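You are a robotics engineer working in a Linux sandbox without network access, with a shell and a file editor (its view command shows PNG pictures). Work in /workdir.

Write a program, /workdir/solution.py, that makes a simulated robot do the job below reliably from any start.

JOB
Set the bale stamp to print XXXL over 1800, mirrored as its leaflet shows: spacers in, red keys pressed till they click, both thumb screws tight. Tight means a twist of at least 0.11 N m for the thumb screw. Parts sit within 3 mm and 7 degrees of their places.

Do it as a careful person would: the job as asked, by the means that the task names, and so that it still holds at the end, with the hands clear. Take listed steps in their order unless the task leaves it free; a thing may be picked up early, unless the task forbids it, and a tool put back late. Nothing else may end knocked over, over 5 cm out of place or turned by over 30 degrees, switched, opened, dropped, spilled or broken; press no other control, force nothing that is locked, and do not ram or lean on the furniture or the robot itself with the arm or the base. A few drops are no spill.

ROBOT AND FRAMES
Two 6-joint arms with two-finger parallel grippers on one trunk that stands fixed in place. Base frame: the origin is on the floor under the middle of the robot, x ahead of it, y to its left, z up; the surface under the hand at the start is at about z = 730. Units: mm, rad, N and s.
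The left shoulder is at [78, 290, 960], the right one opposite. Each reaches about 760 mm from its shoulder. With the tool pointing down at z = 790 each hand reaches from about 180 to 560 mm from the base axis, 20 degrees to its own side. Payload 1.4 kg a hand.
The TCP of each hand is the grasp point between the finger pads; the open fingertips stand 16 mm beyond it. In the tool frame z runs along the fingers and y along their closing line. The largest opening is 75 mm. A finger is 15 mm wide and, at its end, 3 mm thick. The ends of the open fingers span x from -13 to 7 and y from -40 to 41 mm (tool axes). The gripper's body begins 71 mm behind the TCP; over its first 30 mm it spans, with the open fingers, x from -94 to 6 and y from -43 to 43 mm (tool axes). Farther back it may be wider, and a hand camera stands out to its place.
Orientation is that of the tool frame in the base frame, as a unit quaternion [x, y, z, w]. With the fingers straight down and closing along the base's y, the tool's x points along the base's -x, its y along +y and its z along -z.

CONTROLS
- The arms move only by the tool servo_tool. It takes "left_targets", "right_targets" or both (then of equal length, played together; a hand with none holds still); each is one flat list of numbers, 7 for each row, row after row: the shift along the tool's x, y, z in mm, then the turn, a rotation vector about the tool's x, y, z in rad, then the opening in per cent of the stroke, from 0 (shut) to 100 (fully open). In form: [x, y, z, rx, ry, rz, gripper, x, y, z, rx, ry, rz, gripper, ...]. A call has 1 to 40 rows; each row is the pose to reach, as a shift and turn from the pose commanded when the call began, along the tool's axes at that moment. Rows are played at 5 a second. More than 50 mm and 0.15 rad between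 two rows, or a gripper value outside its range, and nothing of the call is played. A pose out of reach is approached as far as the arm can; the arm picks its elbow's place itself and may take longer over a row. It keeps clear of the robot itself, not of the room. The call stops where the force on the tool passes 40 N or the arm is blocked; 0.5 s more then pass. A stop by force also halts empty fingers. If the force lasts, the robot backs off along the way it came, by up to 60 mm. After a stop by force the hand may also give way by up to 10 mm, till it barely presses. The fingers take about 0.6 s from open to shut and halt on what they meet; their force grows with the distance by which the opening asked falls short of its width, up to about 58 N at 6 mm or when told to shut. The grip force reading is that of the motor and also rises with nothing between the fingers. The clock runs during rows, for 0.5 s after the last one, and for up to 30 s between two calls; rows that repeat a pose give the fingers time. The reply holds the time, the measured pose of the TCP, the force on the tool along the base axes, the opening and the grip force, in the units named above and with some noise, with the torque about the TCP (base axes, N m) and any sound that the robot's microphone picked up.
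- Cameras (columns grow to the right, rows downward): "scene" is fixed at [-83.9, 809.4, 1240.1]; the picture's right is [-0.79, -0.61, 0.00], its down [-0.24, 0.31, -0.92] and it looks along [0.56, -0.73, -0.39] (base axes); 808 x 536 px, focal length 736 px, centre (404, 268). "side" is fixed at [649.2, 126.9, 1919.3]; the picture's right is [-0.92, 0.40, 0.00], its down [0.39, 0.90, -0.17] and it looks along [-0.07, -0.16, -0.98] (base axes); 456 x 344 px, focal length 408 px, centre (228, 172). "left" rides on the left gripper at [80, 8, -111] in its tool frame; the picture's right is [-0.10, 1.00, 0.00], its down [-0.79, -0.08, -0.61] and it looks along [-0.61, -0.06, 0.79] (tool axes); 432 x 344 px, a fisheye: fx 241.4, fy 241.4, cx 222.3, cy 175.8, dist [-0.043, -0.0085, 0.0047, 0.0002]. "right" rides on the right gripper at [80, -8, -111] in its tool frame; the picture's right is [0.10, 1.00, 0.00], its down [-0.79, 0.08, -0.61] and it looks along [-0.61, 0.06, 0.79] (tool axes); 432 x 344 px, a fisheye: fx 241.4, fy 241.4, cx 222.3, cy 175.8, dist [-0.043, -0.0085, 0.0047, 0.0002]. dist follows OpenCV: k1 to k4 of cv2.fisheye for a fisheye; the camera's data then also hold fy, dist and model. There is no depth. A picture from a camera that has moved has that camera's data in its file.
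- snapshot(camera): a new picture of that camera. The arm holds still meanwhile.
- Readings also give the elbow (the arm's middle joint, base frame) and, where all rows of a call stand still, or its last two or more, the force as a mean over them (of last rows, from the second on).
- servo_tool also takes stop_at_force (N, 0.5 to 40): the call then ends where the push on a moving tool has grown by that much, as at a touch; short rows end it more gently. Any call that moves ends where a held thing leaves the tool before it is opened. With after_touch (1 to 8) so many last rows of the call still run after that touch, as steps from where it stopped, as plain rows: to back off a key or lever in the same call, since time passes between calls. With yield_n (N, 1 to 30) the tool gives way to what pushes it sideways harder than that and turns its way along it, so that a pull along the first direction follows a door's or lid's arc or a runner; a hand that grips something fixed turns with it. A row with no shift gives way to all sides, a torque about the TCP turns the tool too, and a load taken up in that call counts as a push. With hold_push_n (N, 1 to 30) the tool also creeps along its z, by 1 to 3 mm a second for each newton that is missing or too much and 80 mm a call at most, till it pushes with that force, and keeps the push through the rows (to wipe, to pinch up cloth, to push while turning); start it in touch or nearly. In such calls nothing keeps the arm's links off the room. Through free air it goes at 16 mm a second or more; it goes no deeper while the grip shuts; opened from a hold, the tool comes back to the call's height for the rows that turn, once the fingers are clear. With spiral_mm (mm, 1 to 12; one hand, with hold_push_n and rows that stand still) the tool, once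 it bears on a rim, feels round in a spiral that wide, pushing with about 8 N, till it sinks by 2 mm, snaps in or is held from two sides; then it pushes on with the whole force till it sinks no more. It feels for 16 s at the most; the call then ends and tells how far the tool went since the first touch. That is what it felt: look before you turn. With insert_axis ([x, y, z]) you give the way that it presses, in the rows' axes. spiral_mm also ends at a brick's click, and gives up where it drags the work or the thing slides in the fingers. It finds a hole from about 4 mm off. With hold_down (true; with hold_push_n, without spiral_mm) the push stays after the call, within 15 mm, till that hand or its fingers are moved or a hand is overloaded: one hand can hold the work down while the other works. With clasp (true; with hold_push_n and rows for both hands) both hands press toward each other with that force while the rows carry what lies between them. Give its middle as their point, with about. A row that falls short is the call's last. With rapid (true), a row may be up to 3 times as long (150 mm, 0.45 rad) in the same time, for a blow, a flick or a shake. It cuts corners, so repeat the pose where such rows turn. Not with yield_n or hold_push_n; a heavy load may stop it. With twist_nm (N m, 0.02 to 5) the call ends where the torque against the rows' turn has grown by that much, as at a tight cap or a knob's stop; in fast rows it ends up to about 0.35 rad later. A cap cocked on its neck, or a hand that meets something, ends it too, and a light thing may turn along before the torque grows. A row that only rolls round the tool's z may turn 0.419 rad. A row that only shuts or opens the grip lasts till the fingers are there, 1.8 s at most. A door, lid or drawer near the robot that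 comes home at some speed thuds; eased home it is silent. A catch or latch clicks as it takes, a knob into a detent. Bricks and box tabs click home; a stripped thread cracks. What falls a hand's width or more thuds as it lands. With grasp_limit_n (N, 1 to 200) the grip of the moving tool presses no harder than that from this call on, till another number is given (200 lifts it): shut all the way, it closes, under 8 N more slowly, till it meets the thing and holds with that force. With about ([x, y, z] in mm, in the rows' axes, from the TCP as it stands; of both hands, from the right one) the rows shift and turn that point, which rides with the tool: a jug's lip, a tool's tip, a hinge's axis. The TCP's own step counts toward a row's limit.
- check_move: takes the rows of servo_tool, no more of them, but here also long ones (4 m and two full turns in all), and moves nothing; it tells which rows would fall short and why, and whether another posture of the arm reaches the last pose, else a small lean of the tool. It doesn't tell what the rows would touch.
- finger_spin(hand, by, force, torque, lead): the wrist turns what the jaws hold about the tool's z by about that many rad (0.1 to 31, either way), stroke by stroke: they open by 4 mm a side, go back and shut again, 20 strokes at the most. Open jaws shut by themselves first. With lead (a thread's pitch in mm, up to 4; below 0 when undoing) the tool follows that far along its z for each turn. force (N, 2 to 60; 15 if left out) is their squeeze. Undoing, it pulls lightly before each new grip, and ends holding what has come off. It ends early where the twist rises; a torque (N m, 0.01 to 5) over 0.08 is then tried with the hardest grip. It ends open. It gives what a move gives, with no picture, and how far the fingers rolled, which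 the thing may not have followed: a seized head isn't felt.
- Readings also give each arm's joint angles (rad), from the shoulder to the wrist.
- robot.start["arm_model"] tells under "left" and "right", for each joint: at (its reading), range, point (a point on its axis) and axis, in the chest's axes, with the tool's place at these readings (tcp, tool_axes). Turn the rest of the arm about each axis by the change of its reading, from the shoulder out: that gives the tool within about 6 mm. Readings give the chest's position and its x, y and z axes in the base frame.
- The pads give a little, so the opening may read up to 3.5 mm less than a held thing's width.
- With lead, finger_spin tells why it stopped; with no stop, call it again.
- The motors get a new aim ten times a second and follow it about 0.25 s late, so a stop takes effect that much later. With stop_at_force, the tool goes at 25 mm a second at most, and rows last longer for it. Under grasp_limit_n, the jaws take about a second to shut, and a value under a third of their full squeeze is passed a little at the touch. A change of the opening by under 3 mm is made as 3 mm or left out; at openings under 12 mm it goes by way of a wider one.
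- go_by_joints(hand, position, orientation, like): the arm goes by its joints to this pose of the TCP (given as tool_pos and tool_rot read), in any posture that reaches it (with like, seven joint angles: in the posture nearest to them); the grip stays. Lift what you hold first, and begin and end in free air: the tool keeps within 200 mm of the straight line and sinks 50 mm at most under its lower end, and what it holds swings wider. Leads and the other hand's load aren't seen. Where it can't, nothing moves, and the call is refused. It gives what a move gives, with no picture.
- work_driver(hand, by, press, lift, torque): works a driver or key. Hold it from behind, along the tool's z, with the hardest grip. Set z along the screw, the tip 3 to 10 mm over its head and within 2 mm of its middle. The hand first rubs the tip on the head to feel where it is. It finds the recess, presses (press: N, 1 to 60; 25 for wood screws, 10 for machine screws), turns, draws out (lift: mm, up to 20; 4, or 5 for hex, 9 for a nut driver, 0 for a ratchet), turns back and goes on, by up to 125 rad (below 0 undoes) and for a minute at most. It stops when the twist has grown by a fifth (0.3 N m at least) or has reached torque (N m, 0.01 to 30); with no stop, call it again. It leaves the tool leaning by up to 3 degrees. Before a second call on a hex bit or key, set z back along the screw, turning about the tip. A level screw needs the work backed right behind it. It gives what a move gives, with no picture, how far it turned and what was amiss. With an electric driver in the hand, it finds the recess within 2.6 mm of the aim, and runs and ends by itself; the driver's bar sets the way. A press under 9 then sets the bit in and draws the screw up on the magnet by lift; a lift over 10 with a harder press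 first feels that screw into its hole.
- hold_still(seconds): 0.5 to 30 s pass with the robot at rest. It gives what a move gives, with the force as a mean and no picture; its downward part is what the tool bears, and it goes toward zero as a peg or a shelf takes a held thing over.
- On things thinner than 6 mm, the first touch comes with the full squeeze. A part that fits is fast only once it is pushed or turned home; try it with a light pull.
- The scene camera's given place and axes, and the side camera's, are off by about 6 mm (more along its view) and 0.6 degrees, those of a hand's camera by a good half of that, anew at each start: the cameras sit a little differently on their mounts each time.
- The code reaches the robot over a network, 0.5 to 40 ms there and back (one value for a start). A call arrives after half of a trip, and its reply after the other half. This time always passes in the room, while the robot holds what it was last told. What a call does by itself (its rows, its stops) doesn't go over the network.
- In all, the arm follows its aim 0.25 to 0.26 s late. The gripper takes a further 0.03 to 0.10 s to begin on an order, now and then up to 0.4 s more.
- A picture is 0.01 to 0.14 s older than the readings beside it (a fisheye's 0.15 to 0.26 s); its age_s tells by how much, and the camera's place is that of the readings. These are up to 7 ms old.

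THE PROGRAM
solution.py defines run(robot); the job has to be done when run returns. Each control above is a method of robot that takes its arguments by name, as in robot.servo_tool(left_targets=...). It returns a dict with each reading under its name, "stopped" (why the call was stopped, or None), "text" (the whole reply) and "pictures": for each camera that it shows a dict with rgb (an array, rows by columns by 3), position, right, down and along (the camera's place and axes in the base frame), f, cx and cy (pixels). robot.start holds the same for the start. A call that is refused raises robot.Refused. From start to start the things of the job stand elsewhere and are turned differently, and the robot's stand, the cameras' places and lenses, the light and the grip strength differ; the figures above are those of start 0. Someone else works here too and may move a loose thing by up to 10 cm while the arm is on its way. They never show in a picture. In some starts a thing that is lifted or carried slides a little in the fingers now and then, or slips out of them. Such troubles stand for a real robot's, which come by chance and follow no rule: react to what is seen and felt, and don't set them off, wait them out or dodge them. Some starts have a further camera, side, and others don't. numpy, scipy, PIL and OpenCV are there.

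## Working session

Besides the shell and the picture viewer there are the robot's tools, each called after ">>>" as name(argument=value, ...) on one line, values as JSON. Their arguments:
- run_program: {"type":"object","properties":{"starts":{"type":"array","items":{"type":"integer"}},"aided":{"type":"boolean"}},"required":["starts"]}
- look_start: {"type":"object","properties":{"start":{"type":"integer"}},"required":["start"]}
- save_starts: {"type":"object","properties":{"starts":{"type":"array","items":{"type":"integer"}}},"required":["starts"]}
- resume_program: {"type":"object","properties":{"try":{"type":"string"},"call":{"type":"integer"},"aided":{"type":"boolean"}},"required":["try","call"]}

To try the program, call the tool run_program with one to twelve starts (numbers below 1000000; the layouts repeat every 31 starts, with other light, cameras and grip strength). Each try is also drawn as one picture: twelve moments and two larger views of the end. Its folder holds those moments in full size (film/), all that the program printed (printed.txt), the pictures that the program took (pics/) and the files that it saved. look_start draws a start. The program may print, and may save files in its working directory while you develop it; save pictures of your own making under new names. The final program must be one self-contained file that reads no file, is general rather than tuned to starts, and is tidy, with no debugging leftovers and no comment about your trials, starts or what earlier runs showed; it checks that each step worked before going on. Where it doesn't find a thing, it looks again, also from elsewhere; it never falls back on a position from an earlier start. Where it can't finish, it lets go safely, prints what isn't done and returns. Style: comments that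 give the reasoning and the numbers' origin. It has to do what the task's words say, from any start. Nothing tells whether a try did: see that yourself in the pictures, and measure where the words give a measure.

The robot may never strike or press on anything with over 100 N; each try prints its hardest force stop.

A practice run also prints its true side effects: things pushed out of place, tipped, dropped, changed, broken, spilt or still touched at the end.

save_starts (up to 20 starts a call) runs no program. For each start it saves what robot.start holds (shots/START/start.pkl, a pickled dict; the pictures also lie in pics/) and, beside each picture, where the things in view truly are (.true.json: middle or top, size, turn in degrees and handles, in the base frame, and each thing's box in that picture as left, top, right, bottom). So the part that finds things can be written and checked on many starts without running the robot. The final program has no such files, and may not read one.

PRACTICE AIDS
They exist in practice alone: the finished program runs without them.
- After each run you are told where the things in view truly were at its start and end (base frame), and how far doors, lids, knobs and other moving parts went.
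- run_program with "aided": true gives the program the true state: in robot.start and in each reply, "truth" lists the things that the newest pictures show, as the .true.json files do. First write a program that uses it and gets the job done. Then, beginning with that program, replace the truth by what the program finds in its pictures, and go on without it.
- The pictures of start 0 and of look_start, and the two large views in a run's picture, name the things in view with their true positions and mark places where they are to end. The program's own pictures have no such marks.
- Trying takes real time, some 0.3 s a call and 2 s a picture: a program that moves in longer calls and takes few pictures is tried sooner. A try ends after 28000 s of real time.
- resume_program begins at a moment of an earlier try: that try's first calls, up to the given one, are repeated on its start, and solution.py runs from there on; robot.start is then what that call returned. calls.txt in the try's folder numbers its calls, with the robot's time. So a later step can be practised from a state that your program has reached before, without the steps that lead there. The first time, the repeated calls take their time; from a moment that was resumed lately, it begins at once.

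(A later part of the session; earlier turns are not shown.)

>>> run_program(starts=[110,97,87,106,80,170,64,65,69,70,73,61])

```text
start 110: the program ran to its end; ended at 1650 s after 633 calls; force stops 0; side effects: none; picture: runs/041_start110/film.png
truly, at the start (base frame, mm): letter x type middle [531.0, 151.0, 752.0], turned -115.0 degrees; letter x type middle [390.0, 397.0, 752.0], turned -35.0 degrees; letter x type middle [369.0, 346.0, 752.0], turned 8.0 degrees; letter l type middle [318.0, 451.0, 741.0], turned 179.0 degrees; spacer block middle [192.0, 66.0, 741.0], turned -104.0 degrees; figure one type middle [235.0, 327.0, 752.0], turned 79.0 degrees; figure eight type middle [190.0, 277.0, 740.0], turned -31.0 degrees; figure nought type middle [473.0, 226.0, 752.0], turned 101.0 degrees; figure nought type middle [494.0, 374.0, 752.0], turned -42.0 degrees; spacer block middle [236.0, -142.0, 750.0], turned 42.0 degrees; locking key middle [192.0, -78.0, 741.0], turned -112.0 degrees; locking key middle [206.0, 10.0, 741.0], turned 70.0 degrees; thumb screw middle [301.0, 50.0, 751.0], turned -60.0 degrees; thumb screw middle [561.0, -26.0, 741.0], turned -178.0 degrees; figure seven type middle [270.0, 226.0, 752.0], turned -85.0 degrees; letter m type middle [335.0, 164.0, 752.0], turned -95.0 degrees
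truly, at the end (base frame, mm): letter x type middle [447.0, 67.0, 760.0], turned 87.0 degrees; letter x type middle [446.0, 47.0, 760.0], turned -93.0 degrees; letter x type middle [445.0, 26.0, 760.0], turned -93.0 degrees; letter l type middle [448.0, 86.0, 760.0], turned -93.0 degrees; spacer block middle [393.0, 105.0, 758.0], turned -93.0 degrees; figure one type middle [389.0, 27.0, 760.0], turned -93.0 degrees; figure eight type middle [390.0, 44.0, 760.0], turned -93.0 degrees; figure nought type middle [392.0, 86.0, 760.0], turned 87.0 degrees; figure nought type middle [391.0, 65.0, 760.0], turned -93.0 degrees; spacer block middle [449.0, 103.0, 758.0], turned 87.0 degrees; locking key middle [394.0, 122.0, 759.0], turned -94.0 degrees; locking key middle [450.0, 119.0, 759.0], turned 87.0 degrees; thumb screw middle [425.0, 159.0, 760.0], turned -47.0 degrees; thumb screw middle [415.0, -13.0, 760.0], turned 176.0 degrees; small square tray middle [320.0, -390.0, 741.0], turned -90.0 degrees; thread reel middle [365.0, -280.0, 757.0], turned 90.0 degrees
The stamp is set, its keys have clicked and its screws are tight.

start 97: the program ran to its end; ended at 2236 s after 800 calls; force stops 0; side effects: tee reel tipped; tee reel was pushed out of place; picture: runs/041_start97/film.png
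truly, at the start (base frame, mm): letter x type middle [450.0, 322.0, 752.0], turned -51.0 degrees; letter x type middle [191.0, 372.0, 740.0], turned -17.0 degrees; letter x type middle [358.0, -32.0, 752.0], turned 132.0 degrees; letter l type middle [531.0, 136.0, 752.0], turned -66.0 degrees; spacer block middle [416.0, -254.0, 750.0], turned -139.0 degrees; figure one type middle [262.0, 222.0, 752.0], turned 86.0 degrees; figure eight type middle [196.0, 155.0, 741.0], turned -79.0 degrees; figure nought type middle [225.0, 79.0, 752.0], turned -138.0 degrees; figure nought type middle [324.0, 363.0, 752.0], turned 86.0 degrees; spacer block middle [282.0, -194.0, 750.0], turned 177.0 degrees; locking key middle [227.0, -128.0, 751.0], turned 82.0 degrees; locking key middle [363.0, -298.0, 741.0], turned -179.0 degrees; thumb screw middle [562.0, -122.0, 741.0], turned 8.0 degrees; thumb screw middle [290.0, 52.0, 751.0], turned -148.0 degrees; figure seven type middle [270.0, 176.0, 752.0], turned -85.0 degrees; letter m type middle [335.0, 114.0, 752.0], turned -95.0 degrees
truly, at the end (base frame, mm): letter x type middle [464.0, 6.0, 760.0], turned -91.0 degrees; letter x type middle [464.0, 26.0, 760.0], turned -91.0 degrees; letter x type middle [464.0, -14.0, 760.0], turned 89.0 degrees; letter l type middle [465.0, 45.0, 760.0], turned -91.0 degrees; spacer block middle [465.0, 63.0, 758.0], turned -90.0 degrees; figure one type middle [408.0, -16.0, 760.0], turned -91.0 degrees; figure eight type middle [408.0, 1.0, 760.0], turned -92.0 degrees; figure nought type middle [409.0, 44.0, 760.0], turned 89.0 degrees; figure nought type middle [408.0, 22.0, 760.0], turned -91.0 degrees; spacer block middle [410.0, 63.0, 758.0], turned 89.0 degrees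; locking key middle [466.0, 78.0, 759.0], turned 89.0 degrees; locking key middle [410.0, 79.0, 759.0], turned -92.0 degrees; thumb screw middle [439.0, 116.0, 760.0], turned -101.0 degrees; thumb screw middle [434.0, -55.0, 760.0], turned 164.0 degrees; thread reel middle [370.0, -368.0, 758.0], turned 69.0 degrees; small square tray middle [320.0, -441.0, 741.0], turned -91.0 degrees
Looking again, as the key could not be gripped as it was seen.
Looking again, as a screw did not stay in its hole.
Looking again, as a screw did not stay in its hole.
The stamp is set, its keys have clicked and its screws are tight.

start 87: the program ran to its end; ended at 1560 s after 604 calls; force stops 0; side effects: none; picture: runs/041_start87/film.png
truly, at the start (base frame, mm): letter x type middle [195.0, 365.0, 740.0], turned 120.0 degrees; letter x type middle [254.0, 56.0, 752.0], turned -95.0 degrees; letter x type middle [297.0, 385.0, 752.0], turned 17.0 degrees; letter l type middle [296.0, 448.0, 739.0], turned 38.0 degrees; spacer block middle [320.0, -63.0, 750.0], turned 45.0 degrees; figure one type middle [326.0, 326.0, 752.0], turned 13.0 degrees; figure eight type middle [488.0, 246.0, 752.0], turned -16.0 degrees; figure nought type middle [497.0, 343.0, 752.0], turned -139.0 degrees; figure nought type middle [259.0, 126.0, 752.0], turned 125.0 degrees; spacer block middle [327.0, -11.0, 750.0], turned 174.0 degrees; locking key middle [300.0, 66.0, 751.0], turned -118.0 degrees; locking key middle [357.0, 59.0, 751.0], turned 50.0 degrees; thumb screw middle [531.0, 53.0, 751.0], turned 55.0 degrees; thumb screw middle [265.0, -100.0, 751.0], turned -23.0 degrees; figure seven type middle [270.0, 226.0, 752.0], turned -85.0 degrees; letter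 m type middle [335.0, 164.0, 752.0], turned -95.0 degrees
truly, at the end (base frame, mm): letter x type middle [460.0, 68.0, 760.0], turned 84.0 degrees; letter x type middle [456.0, 28.0, 760.0], turned -96.0 degrees; letter x type middle [458.0, 48.0, 760.0], turned -96.0 degrees; letter l type middle [462.0, 86.0, 760.0], turned -96.0 degrees; spacer block middle [408.0, 110.0, 758.0], turned 83.0 degrees; figure one type middle [400.0, 32.0, 760.0], turned -96.0 degrees; figure eight type middle [401.0, 49.0, 760.0], turned -96.0 degrees; figure nought type middle [406.0, 91.0, 760.0], turned 84.0 degrees; figure nought type middle [404.0, 69.0, 760.0], turned 84.0 degrees; spacer block middle [464.0, 103.0, 758.0], turned 84.0 degrees; locking key middle [410.0, 126.0, 759.0], turned -96.0 degrees; locking key middle [466.0, 120.0, 759.0], turned -97.0 degrees; thumb screw middle [423.0, -10.0, 760.0], turned 49.0 degrees; thumb screw middle [442.0, 161.0, 760.0], turned -33.0 degrees; small square tray middle [320.0, -390.0, 741.0], turned -90.0 degrees; thread reel middle [365.0, -280.0, 757.0], turned 90.0 degrees
Looking again, as a part slipped out of the fingers.
The stamp is set, its keys have clicked and its screws are tight.

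start 106: the program ran to its end; ended at 1809 s after 670 calls; force stops 0; side effects: none; picture: runs/041_start106/film.png
truly, at the start (base frame, mm): 
truly, at the end (base frame, mm): letter x type middle [476.0, 146.0, 760.0], turned -94.0 degrees; letter x type middle [474.0, 126.0, 760.0], turned -94.0 degrees; letter x type middle [473.0, 106.0, 760.0], turned -94.0 degrees; letter l type middle [477.0, 165.0, 760.0], turned -94.0 degrees; spacer block middle [478.0, 182.0, 758.0], turned 86.0 degrees; figure one type middle [417.0, 105.0, 760.0], turned -94.0 degrees; figure eight type middle [418.0, 122.0, 760.0], turned 86.0 degrees; figure nought type middle [420.0, 142.0, 760.0], turned -94.0 degrees; figure nought type middle [421.0, 163.0, 760.0], turned -94.0 degrees; spacer block middle [423.0, 184.0, 756.0], turned -95.0 degrees; locking key middle [480.0, 197.0, 759.0], turned -95.0 degrees; locking key middle [424.0, 201.0, 759.0], turned 86.0 degrees; thumb screw middle [442.0, 65.0, 760.0], turned 66.0 degrees; thumb screw middle [454.0, 237.0, 760.0], turned 160.0 degrees; small square tray middle [320.0, -340.0, 741.0], turned -90.0 degrees; thread reel middle [367.0, -242.0, 757.0], turned 87.0 degrees
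Looking again, as a part slipped out of the fingers.
Looking again, as the holder is not where it was.
The stamp is set, its keys have clicked and its screws are tight.

start 80: the program ran to its end; ended at 1577 s after 614 calls; force stops 0; side effects: none; picture: runs/041_start80/film.png
truly, at the start (base frame, mm): letter x type middle [398.0, 437.0, 741.0], turned 122.0 degrees; letter x type middle [429.0, 354.0, 752.0], turned -119.0 degrees; letter x type middle [364.0, 210.0, 752.0], turned -4.0 degrees; letter l type middle [322.0, -31.0, 752.0], turned -132.0 degrees; spacer block middle [284.0, 237.0, 750.0], turned -178.0 degrees; figure one type middle [320.0, 374.0, 752.0], turned 49.0 degrees; figure eight type middle [338.0, 79.0, 752.0], turned -150.0 degrees; figure nought type middle [361.0, 440.0, 741.0], turned 9.0 degrees; figure nought type middle [349.0, 271.0, 752.0], turned 100.0 degrees; spacer block middle [283.0, 70.0, 750.0], turned 167.0 degrees; locking key middle [390.0, 50.0, 751.0], turned 26.0 degrees; locking key middle [519.0, -115.0, 751.0], turned 72.0 degrees; thumb screw middle [610.0, -46.0, 738.0], turned 97.0 degrees; thumb screw middle [343.0, -131.0, 751.0], turned 130.0 degrees; figure seven type middle [320.0, 226.0, 752.0], turned -85.0 degrees; letter m type middle [385.0, 164.0, 752.0], turned -95.0 degrees
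truly, at the end (base frame, mm): letter x type middle [461.0, 29.0, 760.0], turned 68.0 degrees; letter x type middle [446.0, -9.0, 760.0], turned -112.0 degrees; letter x type middle [453.0, 10.0, 760.0], turned 68.0 degrees; letter l type middle [468.0, 46.0, 760.0], turned -112.0 degrees; spacer block middle [474.0, 62.0, 758.0], turned -112.0 degrees; figure one type middle [393.0, 10.0, 760.0], turned -112.0 degrees; figure eight type middle [400.0, 27.0, 760.0], turned -112.0 degrees; figure nought type middle [415.0, 66.0, 760.0], turned -112.0 degrees; figure nought type middle [407.0, 46.0, 760.0], turned 68.0 degrees; spacer block middle [422.0, 84.0, 758.0], turned -112.0 degrees; locking key middle [481.0, 78.0, 759.0], turned 67.0 degrees; locking key middle [429.0, 99.0, 759.0], turned 68.0 degrees; thumb screw middle [405.0, -36.0, 760.0], turned 67.0 degrees; thumb screw middle [469.0, 123.0, 760.0], turned 98.0 degrees; small square tray middle [370.0, -390.0, 741.0], turned -90.0 degrees; thread reel middle [415.0, -280.0, 757.0], turned 90.0 degrees
The stamp is set, its keys have clicked and its screws are tight.

start 170: the program ran to its end; ended at 2022 s after 744 calls; force stops 0; side effects: none; picture: runs/041_start170/film.png
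truly, at the start (base frame, mm): letter x type middle [538.0, 340.0, 752.0], turned -171.0 degrees; letter x type middle [461.0, -4.0, 752.0], turned -172.0 degrees; letter x type middle [351.0, 110.0, 742.0], turned 84.0 degrees; letter l type middle [491.0, 350.0, 752.0], turned 29.0 degrees; spacer block middle [425.0, -131.0, 750.0], turned 73.0 degrees; figure one type middle [432.0, 383.0, 737.0], turned 90.0 degrees; figure eight type middle [439.0, 287.0, 752.0], turned -7.0 degrees; figure nought type middle [432.0, 329.0, 752.0], turned -127.0 degrees; figure nought type middle [500.0, 68.0, 752.0], turned 103.0 degrees; spacer block middle [672.0, -192.0, 750.0], turned 16.0 degrees; locking key middle [717.0, 14.0, 737.0], turned -104.0 degrees; locking key middle [465.0, -82.0, 751.0], turned 103.0 degrees; thumb screw middle [511.0, -206.0, 751.0], turned 47.0 degrees; thumb screw middle [423.0, 65.0, 751.0], turned 127.0 degrees; spare label bundle middle [435.0, -328.0, 742.0], turned -84.0 degrees; small square tray middle [470.0, -440.0, 741.0], turned -90.0 degrees
truly, at the end (base frame, mm): letter x type middle [509.0, -52.0, 760.0], turned 102.0 degrees; letter x type middle [517.0, -91.0, 760.0], turned 102.0 degrees; letter x type middle [513.0, -72.0, 760.0], turned 102.0 degrees; letter l type middle [505.0, -33.0, 760.0], turned -78.0 degrees; spacer block middle [502.0, -17.0, 758.0], turned 102.0 degrees; figure one type middle [463.0, -105.0, 760.0], turned -78.0 degrees; figure eight type middle [460.0, -88.0, 760.0], turned -78.0 degrees; figure nought type middle [451.0, -47.0, 760.0], turned 102.0 degrees; figure nought type middle [455.0, -68.0, 760.0], turned 102.0 degrees; spacer block middle [447.0, -29.0, 758.0], turned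 102.0 degrees; locking key middle [443.0, -12.0, 759.0], turned -78.0 degrees; locking key middle [498.0, 0.0, 759.0], turned 103.0 degrees; thumb screw middle [498.0, -137.0, 760.0], turned 86.0 degrees; thumb screw middle [462.0, 31.0, 760.0], turned 134.0 degrees; spare label bundle middle [435.0, -328.0, 742.0], turned -84.0 degrees; small square tray middle [470.0, -440.0, 741.0], turned -90.0 degrees
Looking again, as the screw did not come to rest as it was put down.
The stamp is set, its keys have clicked and its screws are tight.

start 64: the program ran to its end; ended at 1515 s after 588 calls; force stops 0; side effects: none; picture: runs/041_start64/film.png
truly, at the start (base frame, mm): letter x type middle [375.0, 49.0, 752.0], turned 154.0 degrees; letter x type middle [431.0, 110.0, 752.0], turned 59.0 degrees; letter x type middle [361.0, -4.0, 752.0], turned -51.0 degrees; letter l type middle [321.0, -63.0, 752.0], turned 124.0 degrees; spacer block middle [441.0, 49.0, 750.0], turned -40.0 degrees; figure one type middle [538.0, 270.0, 752.0], turned -111.0 degrees; figure eight type middle [519.0, 343.0, 752.0], turned 75.0 degrees; figure nought type middle [324.0, 379.0, 752.0], turned -67.0 degrees; figure nought type middle [400.0, 398.0, 752.0], turned 168.0 degrees; spacer block middle [426.0, -191.0, 750.0], turned 84.0 degrees; locking key middle [534.0, -102.0, 751.0], turned -90.0 degrees; locking key middle [340.0, -127.0, 751.0], turned -34.0 degrees; thumb screw middle [647.0, -10.0, 751.0], turned -67.0 degrees; thumb screw middle [513.0, -183.0, 751.0], turned -134.0 degrees; figure seven type middle [370.0, 226.0, 752.0], turned -85.0 degrees; letter m type middle [435.0, 164.0, 752.0], turned -95.0 degrees
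truly, at the end (base frame, mm): letter x type middle [483.0, 8.0, 760.0], turned -106.0 degrees; letter x type middle [473.0, -31.0, 760.0], turned 74.0 degrees; letter x type middle [478.0, -11.0, 760.0], turned -106.0 degrees; letter l type middle [489.0, 26.0, 760.0], turned -106.0 degrees; spacer block middle [494.0, 44.0, 758.0], turned -108.0 degrees; figure one type middle [418.0, -17.0, 760.0], turned -106.0 degrees; figure eight type middle [423.0, -1.0, 760.0], turned -106.0 degrees; figure nought type middle [434.0, 40.0, 760.0], turned 74.0 degrees; figure nought type middle [428.0, 19.0, 760.0], turned 74.0 degrees; spacer block middle [440.0, 58.0, 758.0], turned 74.0 degrees; locking key middle [445.0, 75.0, 759.0], turned -107.0 degrees; locking key middle [498.0, 59.0, 759.0], turned -105.0 degrees; thumb screw middle [434.0, -62.0, 760.0], turned -76.0 degrees; thumb screw middle [482.0, 103.0, 760.0], turned -124.0 degrees; small square tray middle [420.0, -390.0, 741.0], turned -90.0 degrees; spare label bundle middle [385.0, -278.0, 742.0], turned -84.0 degrees
The stamp is set, its keys have clicked and its screws are tight.

start 65: the program ran to its end; ended at 1638 s after 613 calls; force stops 0; side effects: none; picture: runs/041_start65/film.png
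truly, at the start (base frame, mm): letter x type middle [370.0, 433.0, 742.0], turned 1.0 degrees; letter x type middle [524.0, 342.0, 752.0], turned 14.0 degrees; letter x type middle [294.0, 415.0, 752.0], turned -105.0 degrees; letter l type middle [427.0, 387.0, 752.0], turned -112.0 degrees; spacer block middle [543.0, 235.0, 750.0], turned 145.0 degrees; figure one type middle [345.0, 97.0, 752.0], turned -33.0 degrees; figure eight type middle [628.0, 48.0, 740.0], turned 151.0 degrees; figure nought type middle [283.0, 312.0, 752.0], turned 88.0 degrees; figure nought type middle [395.0, 322.0, 752.0], turned -6.0 degrees; spacer block middle [281.0, 216.0, 750.0], turned 156.0 degrees; locking key middle [386.0, -140.0, 751.0], turned -142.0 degrees; locking key middle [241.0, 145.0, 737.0], turned 22.0 degrees; thumb screw middle [295.0, -134.0, 751.0], turned -21.0 degrees; thumb screw middle [494.0, -148.0, 751.0], turned -111.0 degrees; figure seven type middle [320.0, 226.0, 752.0], turned -85.0 degrees; letter m type middle [385.0, 164.0, 752.0], turned -95.0 degrees
truly, at the end (base frame, mm): letter x type middle [454.0, 9.0, 760.0], turned 61.0 degrees; letter x type middle [464.0, 26.0, 760.0], turned 61.0 degrees; letter x type middle [444.0, -9.0, 760.0], turned -119.0 degrees; letter l type middle [473.0, 43.0, 760.0], turned -120.0 degrees; spacer block middle [433.0, 84.0, 758.0], turned -120.0 degrees; figure one type middle [394.0, 16.0, 760.0], turned -120.0 degrees; figure eight type middle [403.0, 31.0, 760.0], turned -120.0 degrees; figure nought type middle [423.0, 68.0, 760.0], turned 60.0 degrees; figure nought type middle [413.0, 49.0, 760.0], turned 60.0 degrees; spacer block middle [482.0, 58.0, 758.0], turned -120.0 degrees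; locking key middle [490.0, 72.0, 759.0], turned -120.0 degrees; locking key middle [441.0, 100.0, 759.0], turned -121.0 degrees; thumb screw middle [484.0, 119.0, 760.0], turned -44.0 degrees; thumb screw middle [399.0, -31.0, 760.0], turned -147.0 degrees; small square tray middle [370.0, -390.0, 741.0], turned -90.0 degrees; spare label bundle middle [335.0, -278.0, 742.0], turned -84.0 degrees
The stamp is set, its keys have clicked and its screws are tight.

start 69: the program ran to its end; ended at 2266 s after 813 calls; force stops 0; side effects: none; picture: runs/041_start69/film.png
truly, at the start (base frame, mm): letter x type middle [527.0, 228.0, 752.0], turned 172.0 degrees; letter x type middle [433.0, 110.0, 752.0], turned 142.0 degrees; letter x type middle [587.0, 265.0, 752.0], turned 97.0 degrees; letter l type middle [402.0, 350.0, 752.0], turned -142.0 degrees; spacer block middle [582.0, 202.0, 750.0], turned 152.0 degrees; figure one type middle [692.0, 60.0, 752.0], turned -101.0 degrees; figure eight type middle [570.0, 360.0, 752.0], turned -166.0 degrees; figure nought type middle [456.0, 159.0, 752.0], turned 12.0 degrees; figure nought type middle [381.0, 237.0, 752.0], turned 51.0 degrees; spacer block middle [464.0, 43.0, 750.0], turned 18.0 degrees; locking key middle [379.0, 3.0, 751.0], turned -44.0 degrees; locking key middle [393.0, -159.0, 751.0], turned -111.0 degrees; thumb screw middle [693.0, -213.0, 751.0], turned 131.0 degrees; thumb screw middle [605.0, -218.0, 751.0], turned -12.0 degrees; spare label bundle middle [435.0, -328.0, 742.0], turned -84.0 degrees; small square tray middle [470.0, -440.0, 741.0], turned -90.0 degrees
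truly, at the end (base frame, mm): letter x type middle [486.0, -33.0, 760.0], turned 95.0 degrees; letter x type middle [487.0, -53.0, 760.0], turned 95.0 degrees; letter x type middle [484.0, -13.0, 760.0], turned 95.0 degrees; letter l type middle [482.0, 7.0, 760.0], turned -85.0 degrees; spacer block middle [425.0, 19.0, 758.0], turned 94.0 degrees; figure one type middle [431.0, -60.0, 760.0], turned -85.0 degrees; figure eight type middle [430.0, -42.0, 760.0], turned 95.0 degrees; figure nought type middle [426.0, 0.0, 760.0], turned -85.0 degrees; figure nought type middle [428.0, -21.0, 760.0], turned -85.0 degrees; spacer block middle [481.0, 24.0, 758.0], turned -86.0 degrees; locking key middle [479.0, 40.0, 759.0], turned 94.0 degrees; locking key middle [424.0, 36.0, 759.0], turned -87.0 degrees; thumb screw middle [462.0, -96.0, 760.0], turned 127.0 degrees; thumb screw middle [449.0, 76.0, 760.0], turned -1.0 degrees; spare label bundle middle [435.0, -328.0, 742.0], turned -84.0 degrees; small square tray middle [470.0, -440.0, 741.0], turned -90.0 degrees
Looking again, as a part slipped out of the fingers.
Looking again, as the narrow did not come to rest as it was put down.
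Looking again, as a screw did not go into its hole.
The stamp is set, its keys have clicked and its screws are tight.

start 70: the program ran to its end; ended at 1783 s after 678 calls; force stops 1, the hardest at 40 N; side effects: none; picture: runs/041_start70/film.png
truly, at the start (base frame, mm): letter x type middle [595.0, 196.0, 752.0], turned -22.0 degrees; letter x type middle [651.0, 135.0, 752.0], turned 94.0 degrees; letter x type middle [385.0, 300.0, 740.0], turned -129.0 degrees; letter l type middle [623.0, 249.0, 752.0], turned -82.0 degrees; spacer block middle [343.0, -225.0, 738.0], turned -106.0 degrees; figure one type middle [438.0, -33.0, 752.0], turned -25.0 degrees; figure eight type middle [539.0, 114.0, 752.0], turned 171.0 degrees; figure nought type middle [505.0, 173.0, 752.0], turned 179.0 degrees; figure nought type middle [477.0, -65.0, 752.0], turned 100.0 degrees; spacer block middle [492.0, -232.0, 750.0], turned -47.0 degrees; locking key middle [361.0, -266.0, 741.0], turned -172.0 degrees; locking key middle [458.0, -126.0, 751.0], turned -179.0 degrees; thumb screw middle [479.0, -332.0, 751.0], turned 122.0 degrees; thumb screw middle [451.0, -176.0, 751.0], turned 35.0 degrees; spare label bundle middle [435.0, -428.0, 742.0], turned -84.0 degrees; small square tray middle [470.0, -540.0, 741.0], turned -90.0 degrees
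truly, at the end (base frame, mm): letter x type middle [516.0, -157.0, 760.0], turned -77.0 degrees; letter x type middle [512.0, -137.0, 760.0], turned 103.0 degrees; letter x type middle [507.0, -118.0, 760.0], turned 103.0 degrees; letter l type middle [504.0, -99.0, 760.0], turned -78.0 degrees; spacer block middle [445.0, -95.0, 758.0], turned -78.0 degrees; figure one type middle [462.0, -171.0, 760.0], turned -78.0 degrees; figure eight type middle [458.0, -154.0, 760.0], turned 102.0 degrees; figure nought type middle [449.0, -113.0, 760.0], turned 102.0 degrees; figure nought type middle [454.0, -134.0, 760.0], turned -78.0 degrees; spacer block middle [500.0, -82.0, 758.0], turned -77.0 degrees; locking key middle [496.0, -66.0, 759.0], turned -77.0 degrees; locking key middle [441.0, -78.0, 759.0], turned 102.0 degrees; thumb screw middle [498.0, -203.0, 760.0], turned 135.0 degrees; thumb screw middle [461.0, -35.0, 760.0], turned 164.0 degrees; spare label bundle middle [435.0, -428.0, 742.0], turned -84.0 degrees; thread reel middle [515.0, -430.0, 757.0], turned 90.0 degrees
Looking again, as the L could not be gripped as it was seen.
The stamp is set, its keys have clicked and its screws are tight.

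start 73: the program ran to its end; ended at 1624 s after 637 calls; force stops 0; side effects: none; picture: runs/041_start73/film.png
truly, at the start (base frame, mm): letter x type middle [487.0, 256.0, 752.0], turned -37.0 degrees; letter x type middle [493.0, 59.0, 752.0], turned 130.0 degrees; letter x type middle [625.0, 317.0, 752.0], turned 74.0 degrees; letter l type middle [543.0, 419.0, 752.0], turned 111.0 degrees; spacer block middle [714.0, -97.0, 740.0], turned 118.0 degrees; figure one type middle [520.0, 7.0, 752.0], turned 161.0 degrees; figure eight type middle [462.0, 113.0, 752.0], turned -151.0 degrees; figure nought type middle [616.0, 370.0, 752.0], turned 82.0 degrees; figure nought type middle [457.0, 504.0, 741.0], turned -70.0 degrees; spacer block middle [576.0, -53.0, 750.0], turned -98.0 degrees; locking key middle [513.0, 145.0, 751.0], turned 63.0 degrees; locking key middle [494.0, -137.0, 751.0], turned 96.0 degrees; thumb screw middle [359.0, -50.0, 741.0], turned -93.0 degrees; thumb screw middle [611.0, -140.0, 751.0], turned -169.0 degrees; figure seven type middle [420.0, 276.0, 752.0], turned -85.0 degrees; letter m type middle [485.0, 214.0, 752.0], turned -95.0 degrees
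truly, at the end (base frame, mm): letter x type middle [495.0, 22.0, 760.0], turned 69.0 degrees; letter x type middle [487.0, 3.0, 760.0], turned 69.0 degrees; letter x type middle [502.0, 41.0, 760.0], turned -111.0 degrees; letter l type middle [509.0, 58.0, 760.0], turned -111.0 degrees; spacer block middle [463.0, 94.0, 758.0], turned -111.0 degrees; figure one type middle [434.0, 21.0, 760.0], turned -111.0 degrees; figure eight type middle [441.0, 37.0, 760.0], turned -111.0 degrees; figure nought type middle [448.0, 56.0, 760.0], turned -111.0 degrees; figure nought type middle [456.0, 76.0, 760.0], turned 69.0 degrees; spacer block middle [515.0, 74.0, 758.0], turned -111.0 degrees; locking key middle [521.0, 90.0, 759.0], turned 69.0 degrees; locking key middle [469.0, 111.0, 759.0], turned 69.0 degrees; thumb screw middle [509.0, 136.0, 760.0], turned -70.0 degrees; thumb screw middle [447.0, -24.0, 760.0], turned -178.0 degrees; figure seven type middle [420.0, 276.0, 752.0], turned -85.0 degrees; small square tray middle [470.0, -340.0, 741.0], turned -90.0 degrees
The stamp is set, its keys have clicked and its screws are tight.

start 61: the program ran to its end; ended at 1414 s after 554 calls; force stops 0; side effects: none; picture: runs/041_start61/film.png
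truly, at the start (base frame, mm): letter x type middle [398.0, 96.0, 752.0], turned 124.0 degrees; letter x type middle [587.0, 418.0, 752.0], turned 79.0 degrees; letter x type middle [387.0, 16.0, 752.0], turned 139.0 degrees; letter l type middle [544.0, 311.0, 752.0], turned -144.0 degrees; spacer block middle [624.0, 212.0, 750.0], turned 91.0 degrees; figure one type middle [502.0, 320.0, 752.0], turned -115.0 degrees; figure eight type middle [354.0, 77.0, 752.0], turned 97.0 degrees; figure nought type middle [429.0, 336.0, 752.0], turned -157.0 degrees; figure nought type middle [387.0, 461.0, 752.0], turned 44.0 degrees; spacer block middle [563.0, -133.0, 750.0], turned 81.0 degrees; locking key middle [456.0, 178.0, 751.0], turned 0.0 degrees; locking key middle [330.0, 122.0, 751.0], turned -73.0 degrees; thumb screw middle [471.0, -132.0, 751.0], turned -153.0 degrees; thumb screw middle [374.0, 143.0, 751.0], turned 14.0 degrees; figure seven type middle [370.0, 276.0, 752.0], turned -85.0 degrees; letter m type middle [435.0, 214.0, 752.0], turned -95.0 degrees
truly, at the end (base frame, mm): letter x type middle [448.0, -4.0, 760.0], turned -112.0 degrees; letter x type middle [463.0, 33.0, 760.0], turned -112.0 degrees; letter x type middle [456.0, 14.0, 760.0], turned 68.0 degrees; letter l type middle [470.0, 51.0, 760.0], turned -112.0 degrees; spacer block middle [425.0, 87.0, 758.0], turned -112.0 degrees; figure one type middle [396.0, 15.0, 760.0], turned -112.0 degrees; figure eight type middle [402.0, 31.0, 760.0], turned 68.0 degrees; figure nought type middle [418.0, 70.0, 760.0], turned -112.0 degrees; figure nought type middle [410.0, 50.0, 760.0], turned 68.0 degrees; spacer block middle [477.0, 66.0, 758.0], turned 68.0 degrees; locking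 key middle [483.0, 82.0, 759.0], turned 67.0 degrees; locking key middle [432.0, 103.0, 759.0], turned 67.0 degrees; thumb screw middle [407.0, -31.0, 760.0], turned -177.0 degrees; thumb screw middle [472.0, 128.0, 760.0], turned 32.0 degrees; small square tray middle [420.0, -340.0, 741.0], turned -90.0 degrees; figure seven type middle [370.0, 276.0, 752.0], turned -85.0 degrees
The stamp is set, its keys have clicked and its screws are tight.
```

```bash
cd /workdir && ls && cmp solution.py sol_041.py && wc -l src/*.py && ls -d */ | tail -40
```

```text
__pycache__
boards.pkl
cal20.pkl
cal22.pkl
dev.py
dry.py
e1.py
ed.py
fin.sh
fit0.pkl
fit0.py
fit1.py
fit2.py
glyphs.pkl
inhand.py
kin0.py
lg.sh
lint.py
lv.py
mk.sh
mont.py
noughts.pkl
noughts2.pkl
np.pkl
out.txt
ov.py
pics
plansim.py
resurvey.py
rows.py
runs
screws.pkl
shots
sol_041.py
solution.py
src
src_022b
src_026
src_027
src_029
src_041
st.py
start0
t1.py
t10.py
t11.py
t12.py
t13.py
t14.py
t15.py
t16.py
t17.py
t18.py
t19.py
t2.py
t20.py
t21.py
t22.py
t23.py
t24.py
t25.py
t26.py
t27.py
t28.py
t29.py
t3.py
t30.py
t31.py
t32.py
t33.py
t34.py
t35.py
t36.py
t37.py
t38.py
t39.py
t4.py
t40.py
t41.py
t42.py
t43.py
t44.py
t45.py
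t46.py
t47.py
t48.py
t49.py
t5.py
t50.py
t51.py
t52.py
t53.py
t54.py
t55.py
t56.py
t57.py
t58.py
t59.py
t6.py
t60.py
t61.py
t7.py
t8.py
t9.py
tb.sh
tr.py
tru.py
v
   193 src/a_geom.py
   208 src/b_view.py
    82 src/c_hand.py
   156 src/d_bench.py
   390 src/e_parts.py
   233 src/f_arm.py
    70 src/g_room.py
   359 src/h_bench.py
   248 src/i_plan.py
    86 src/j_drag.py
   481 src/k_job.py
    22 src/x2.py
    17 src/x3.py
    18 src/x4.py
    18 src/x5.py
    11 src/x6.py
    13 src/x7.py
    84 src/x_base.py
    99 src/x_dev.py
     1 src/y.py
  2789 total
__pycache__/
pics/
runs/
shots/
src/
src_022b/
src_026/
src_027/
src_029/
src_041/
start0/
v/
```

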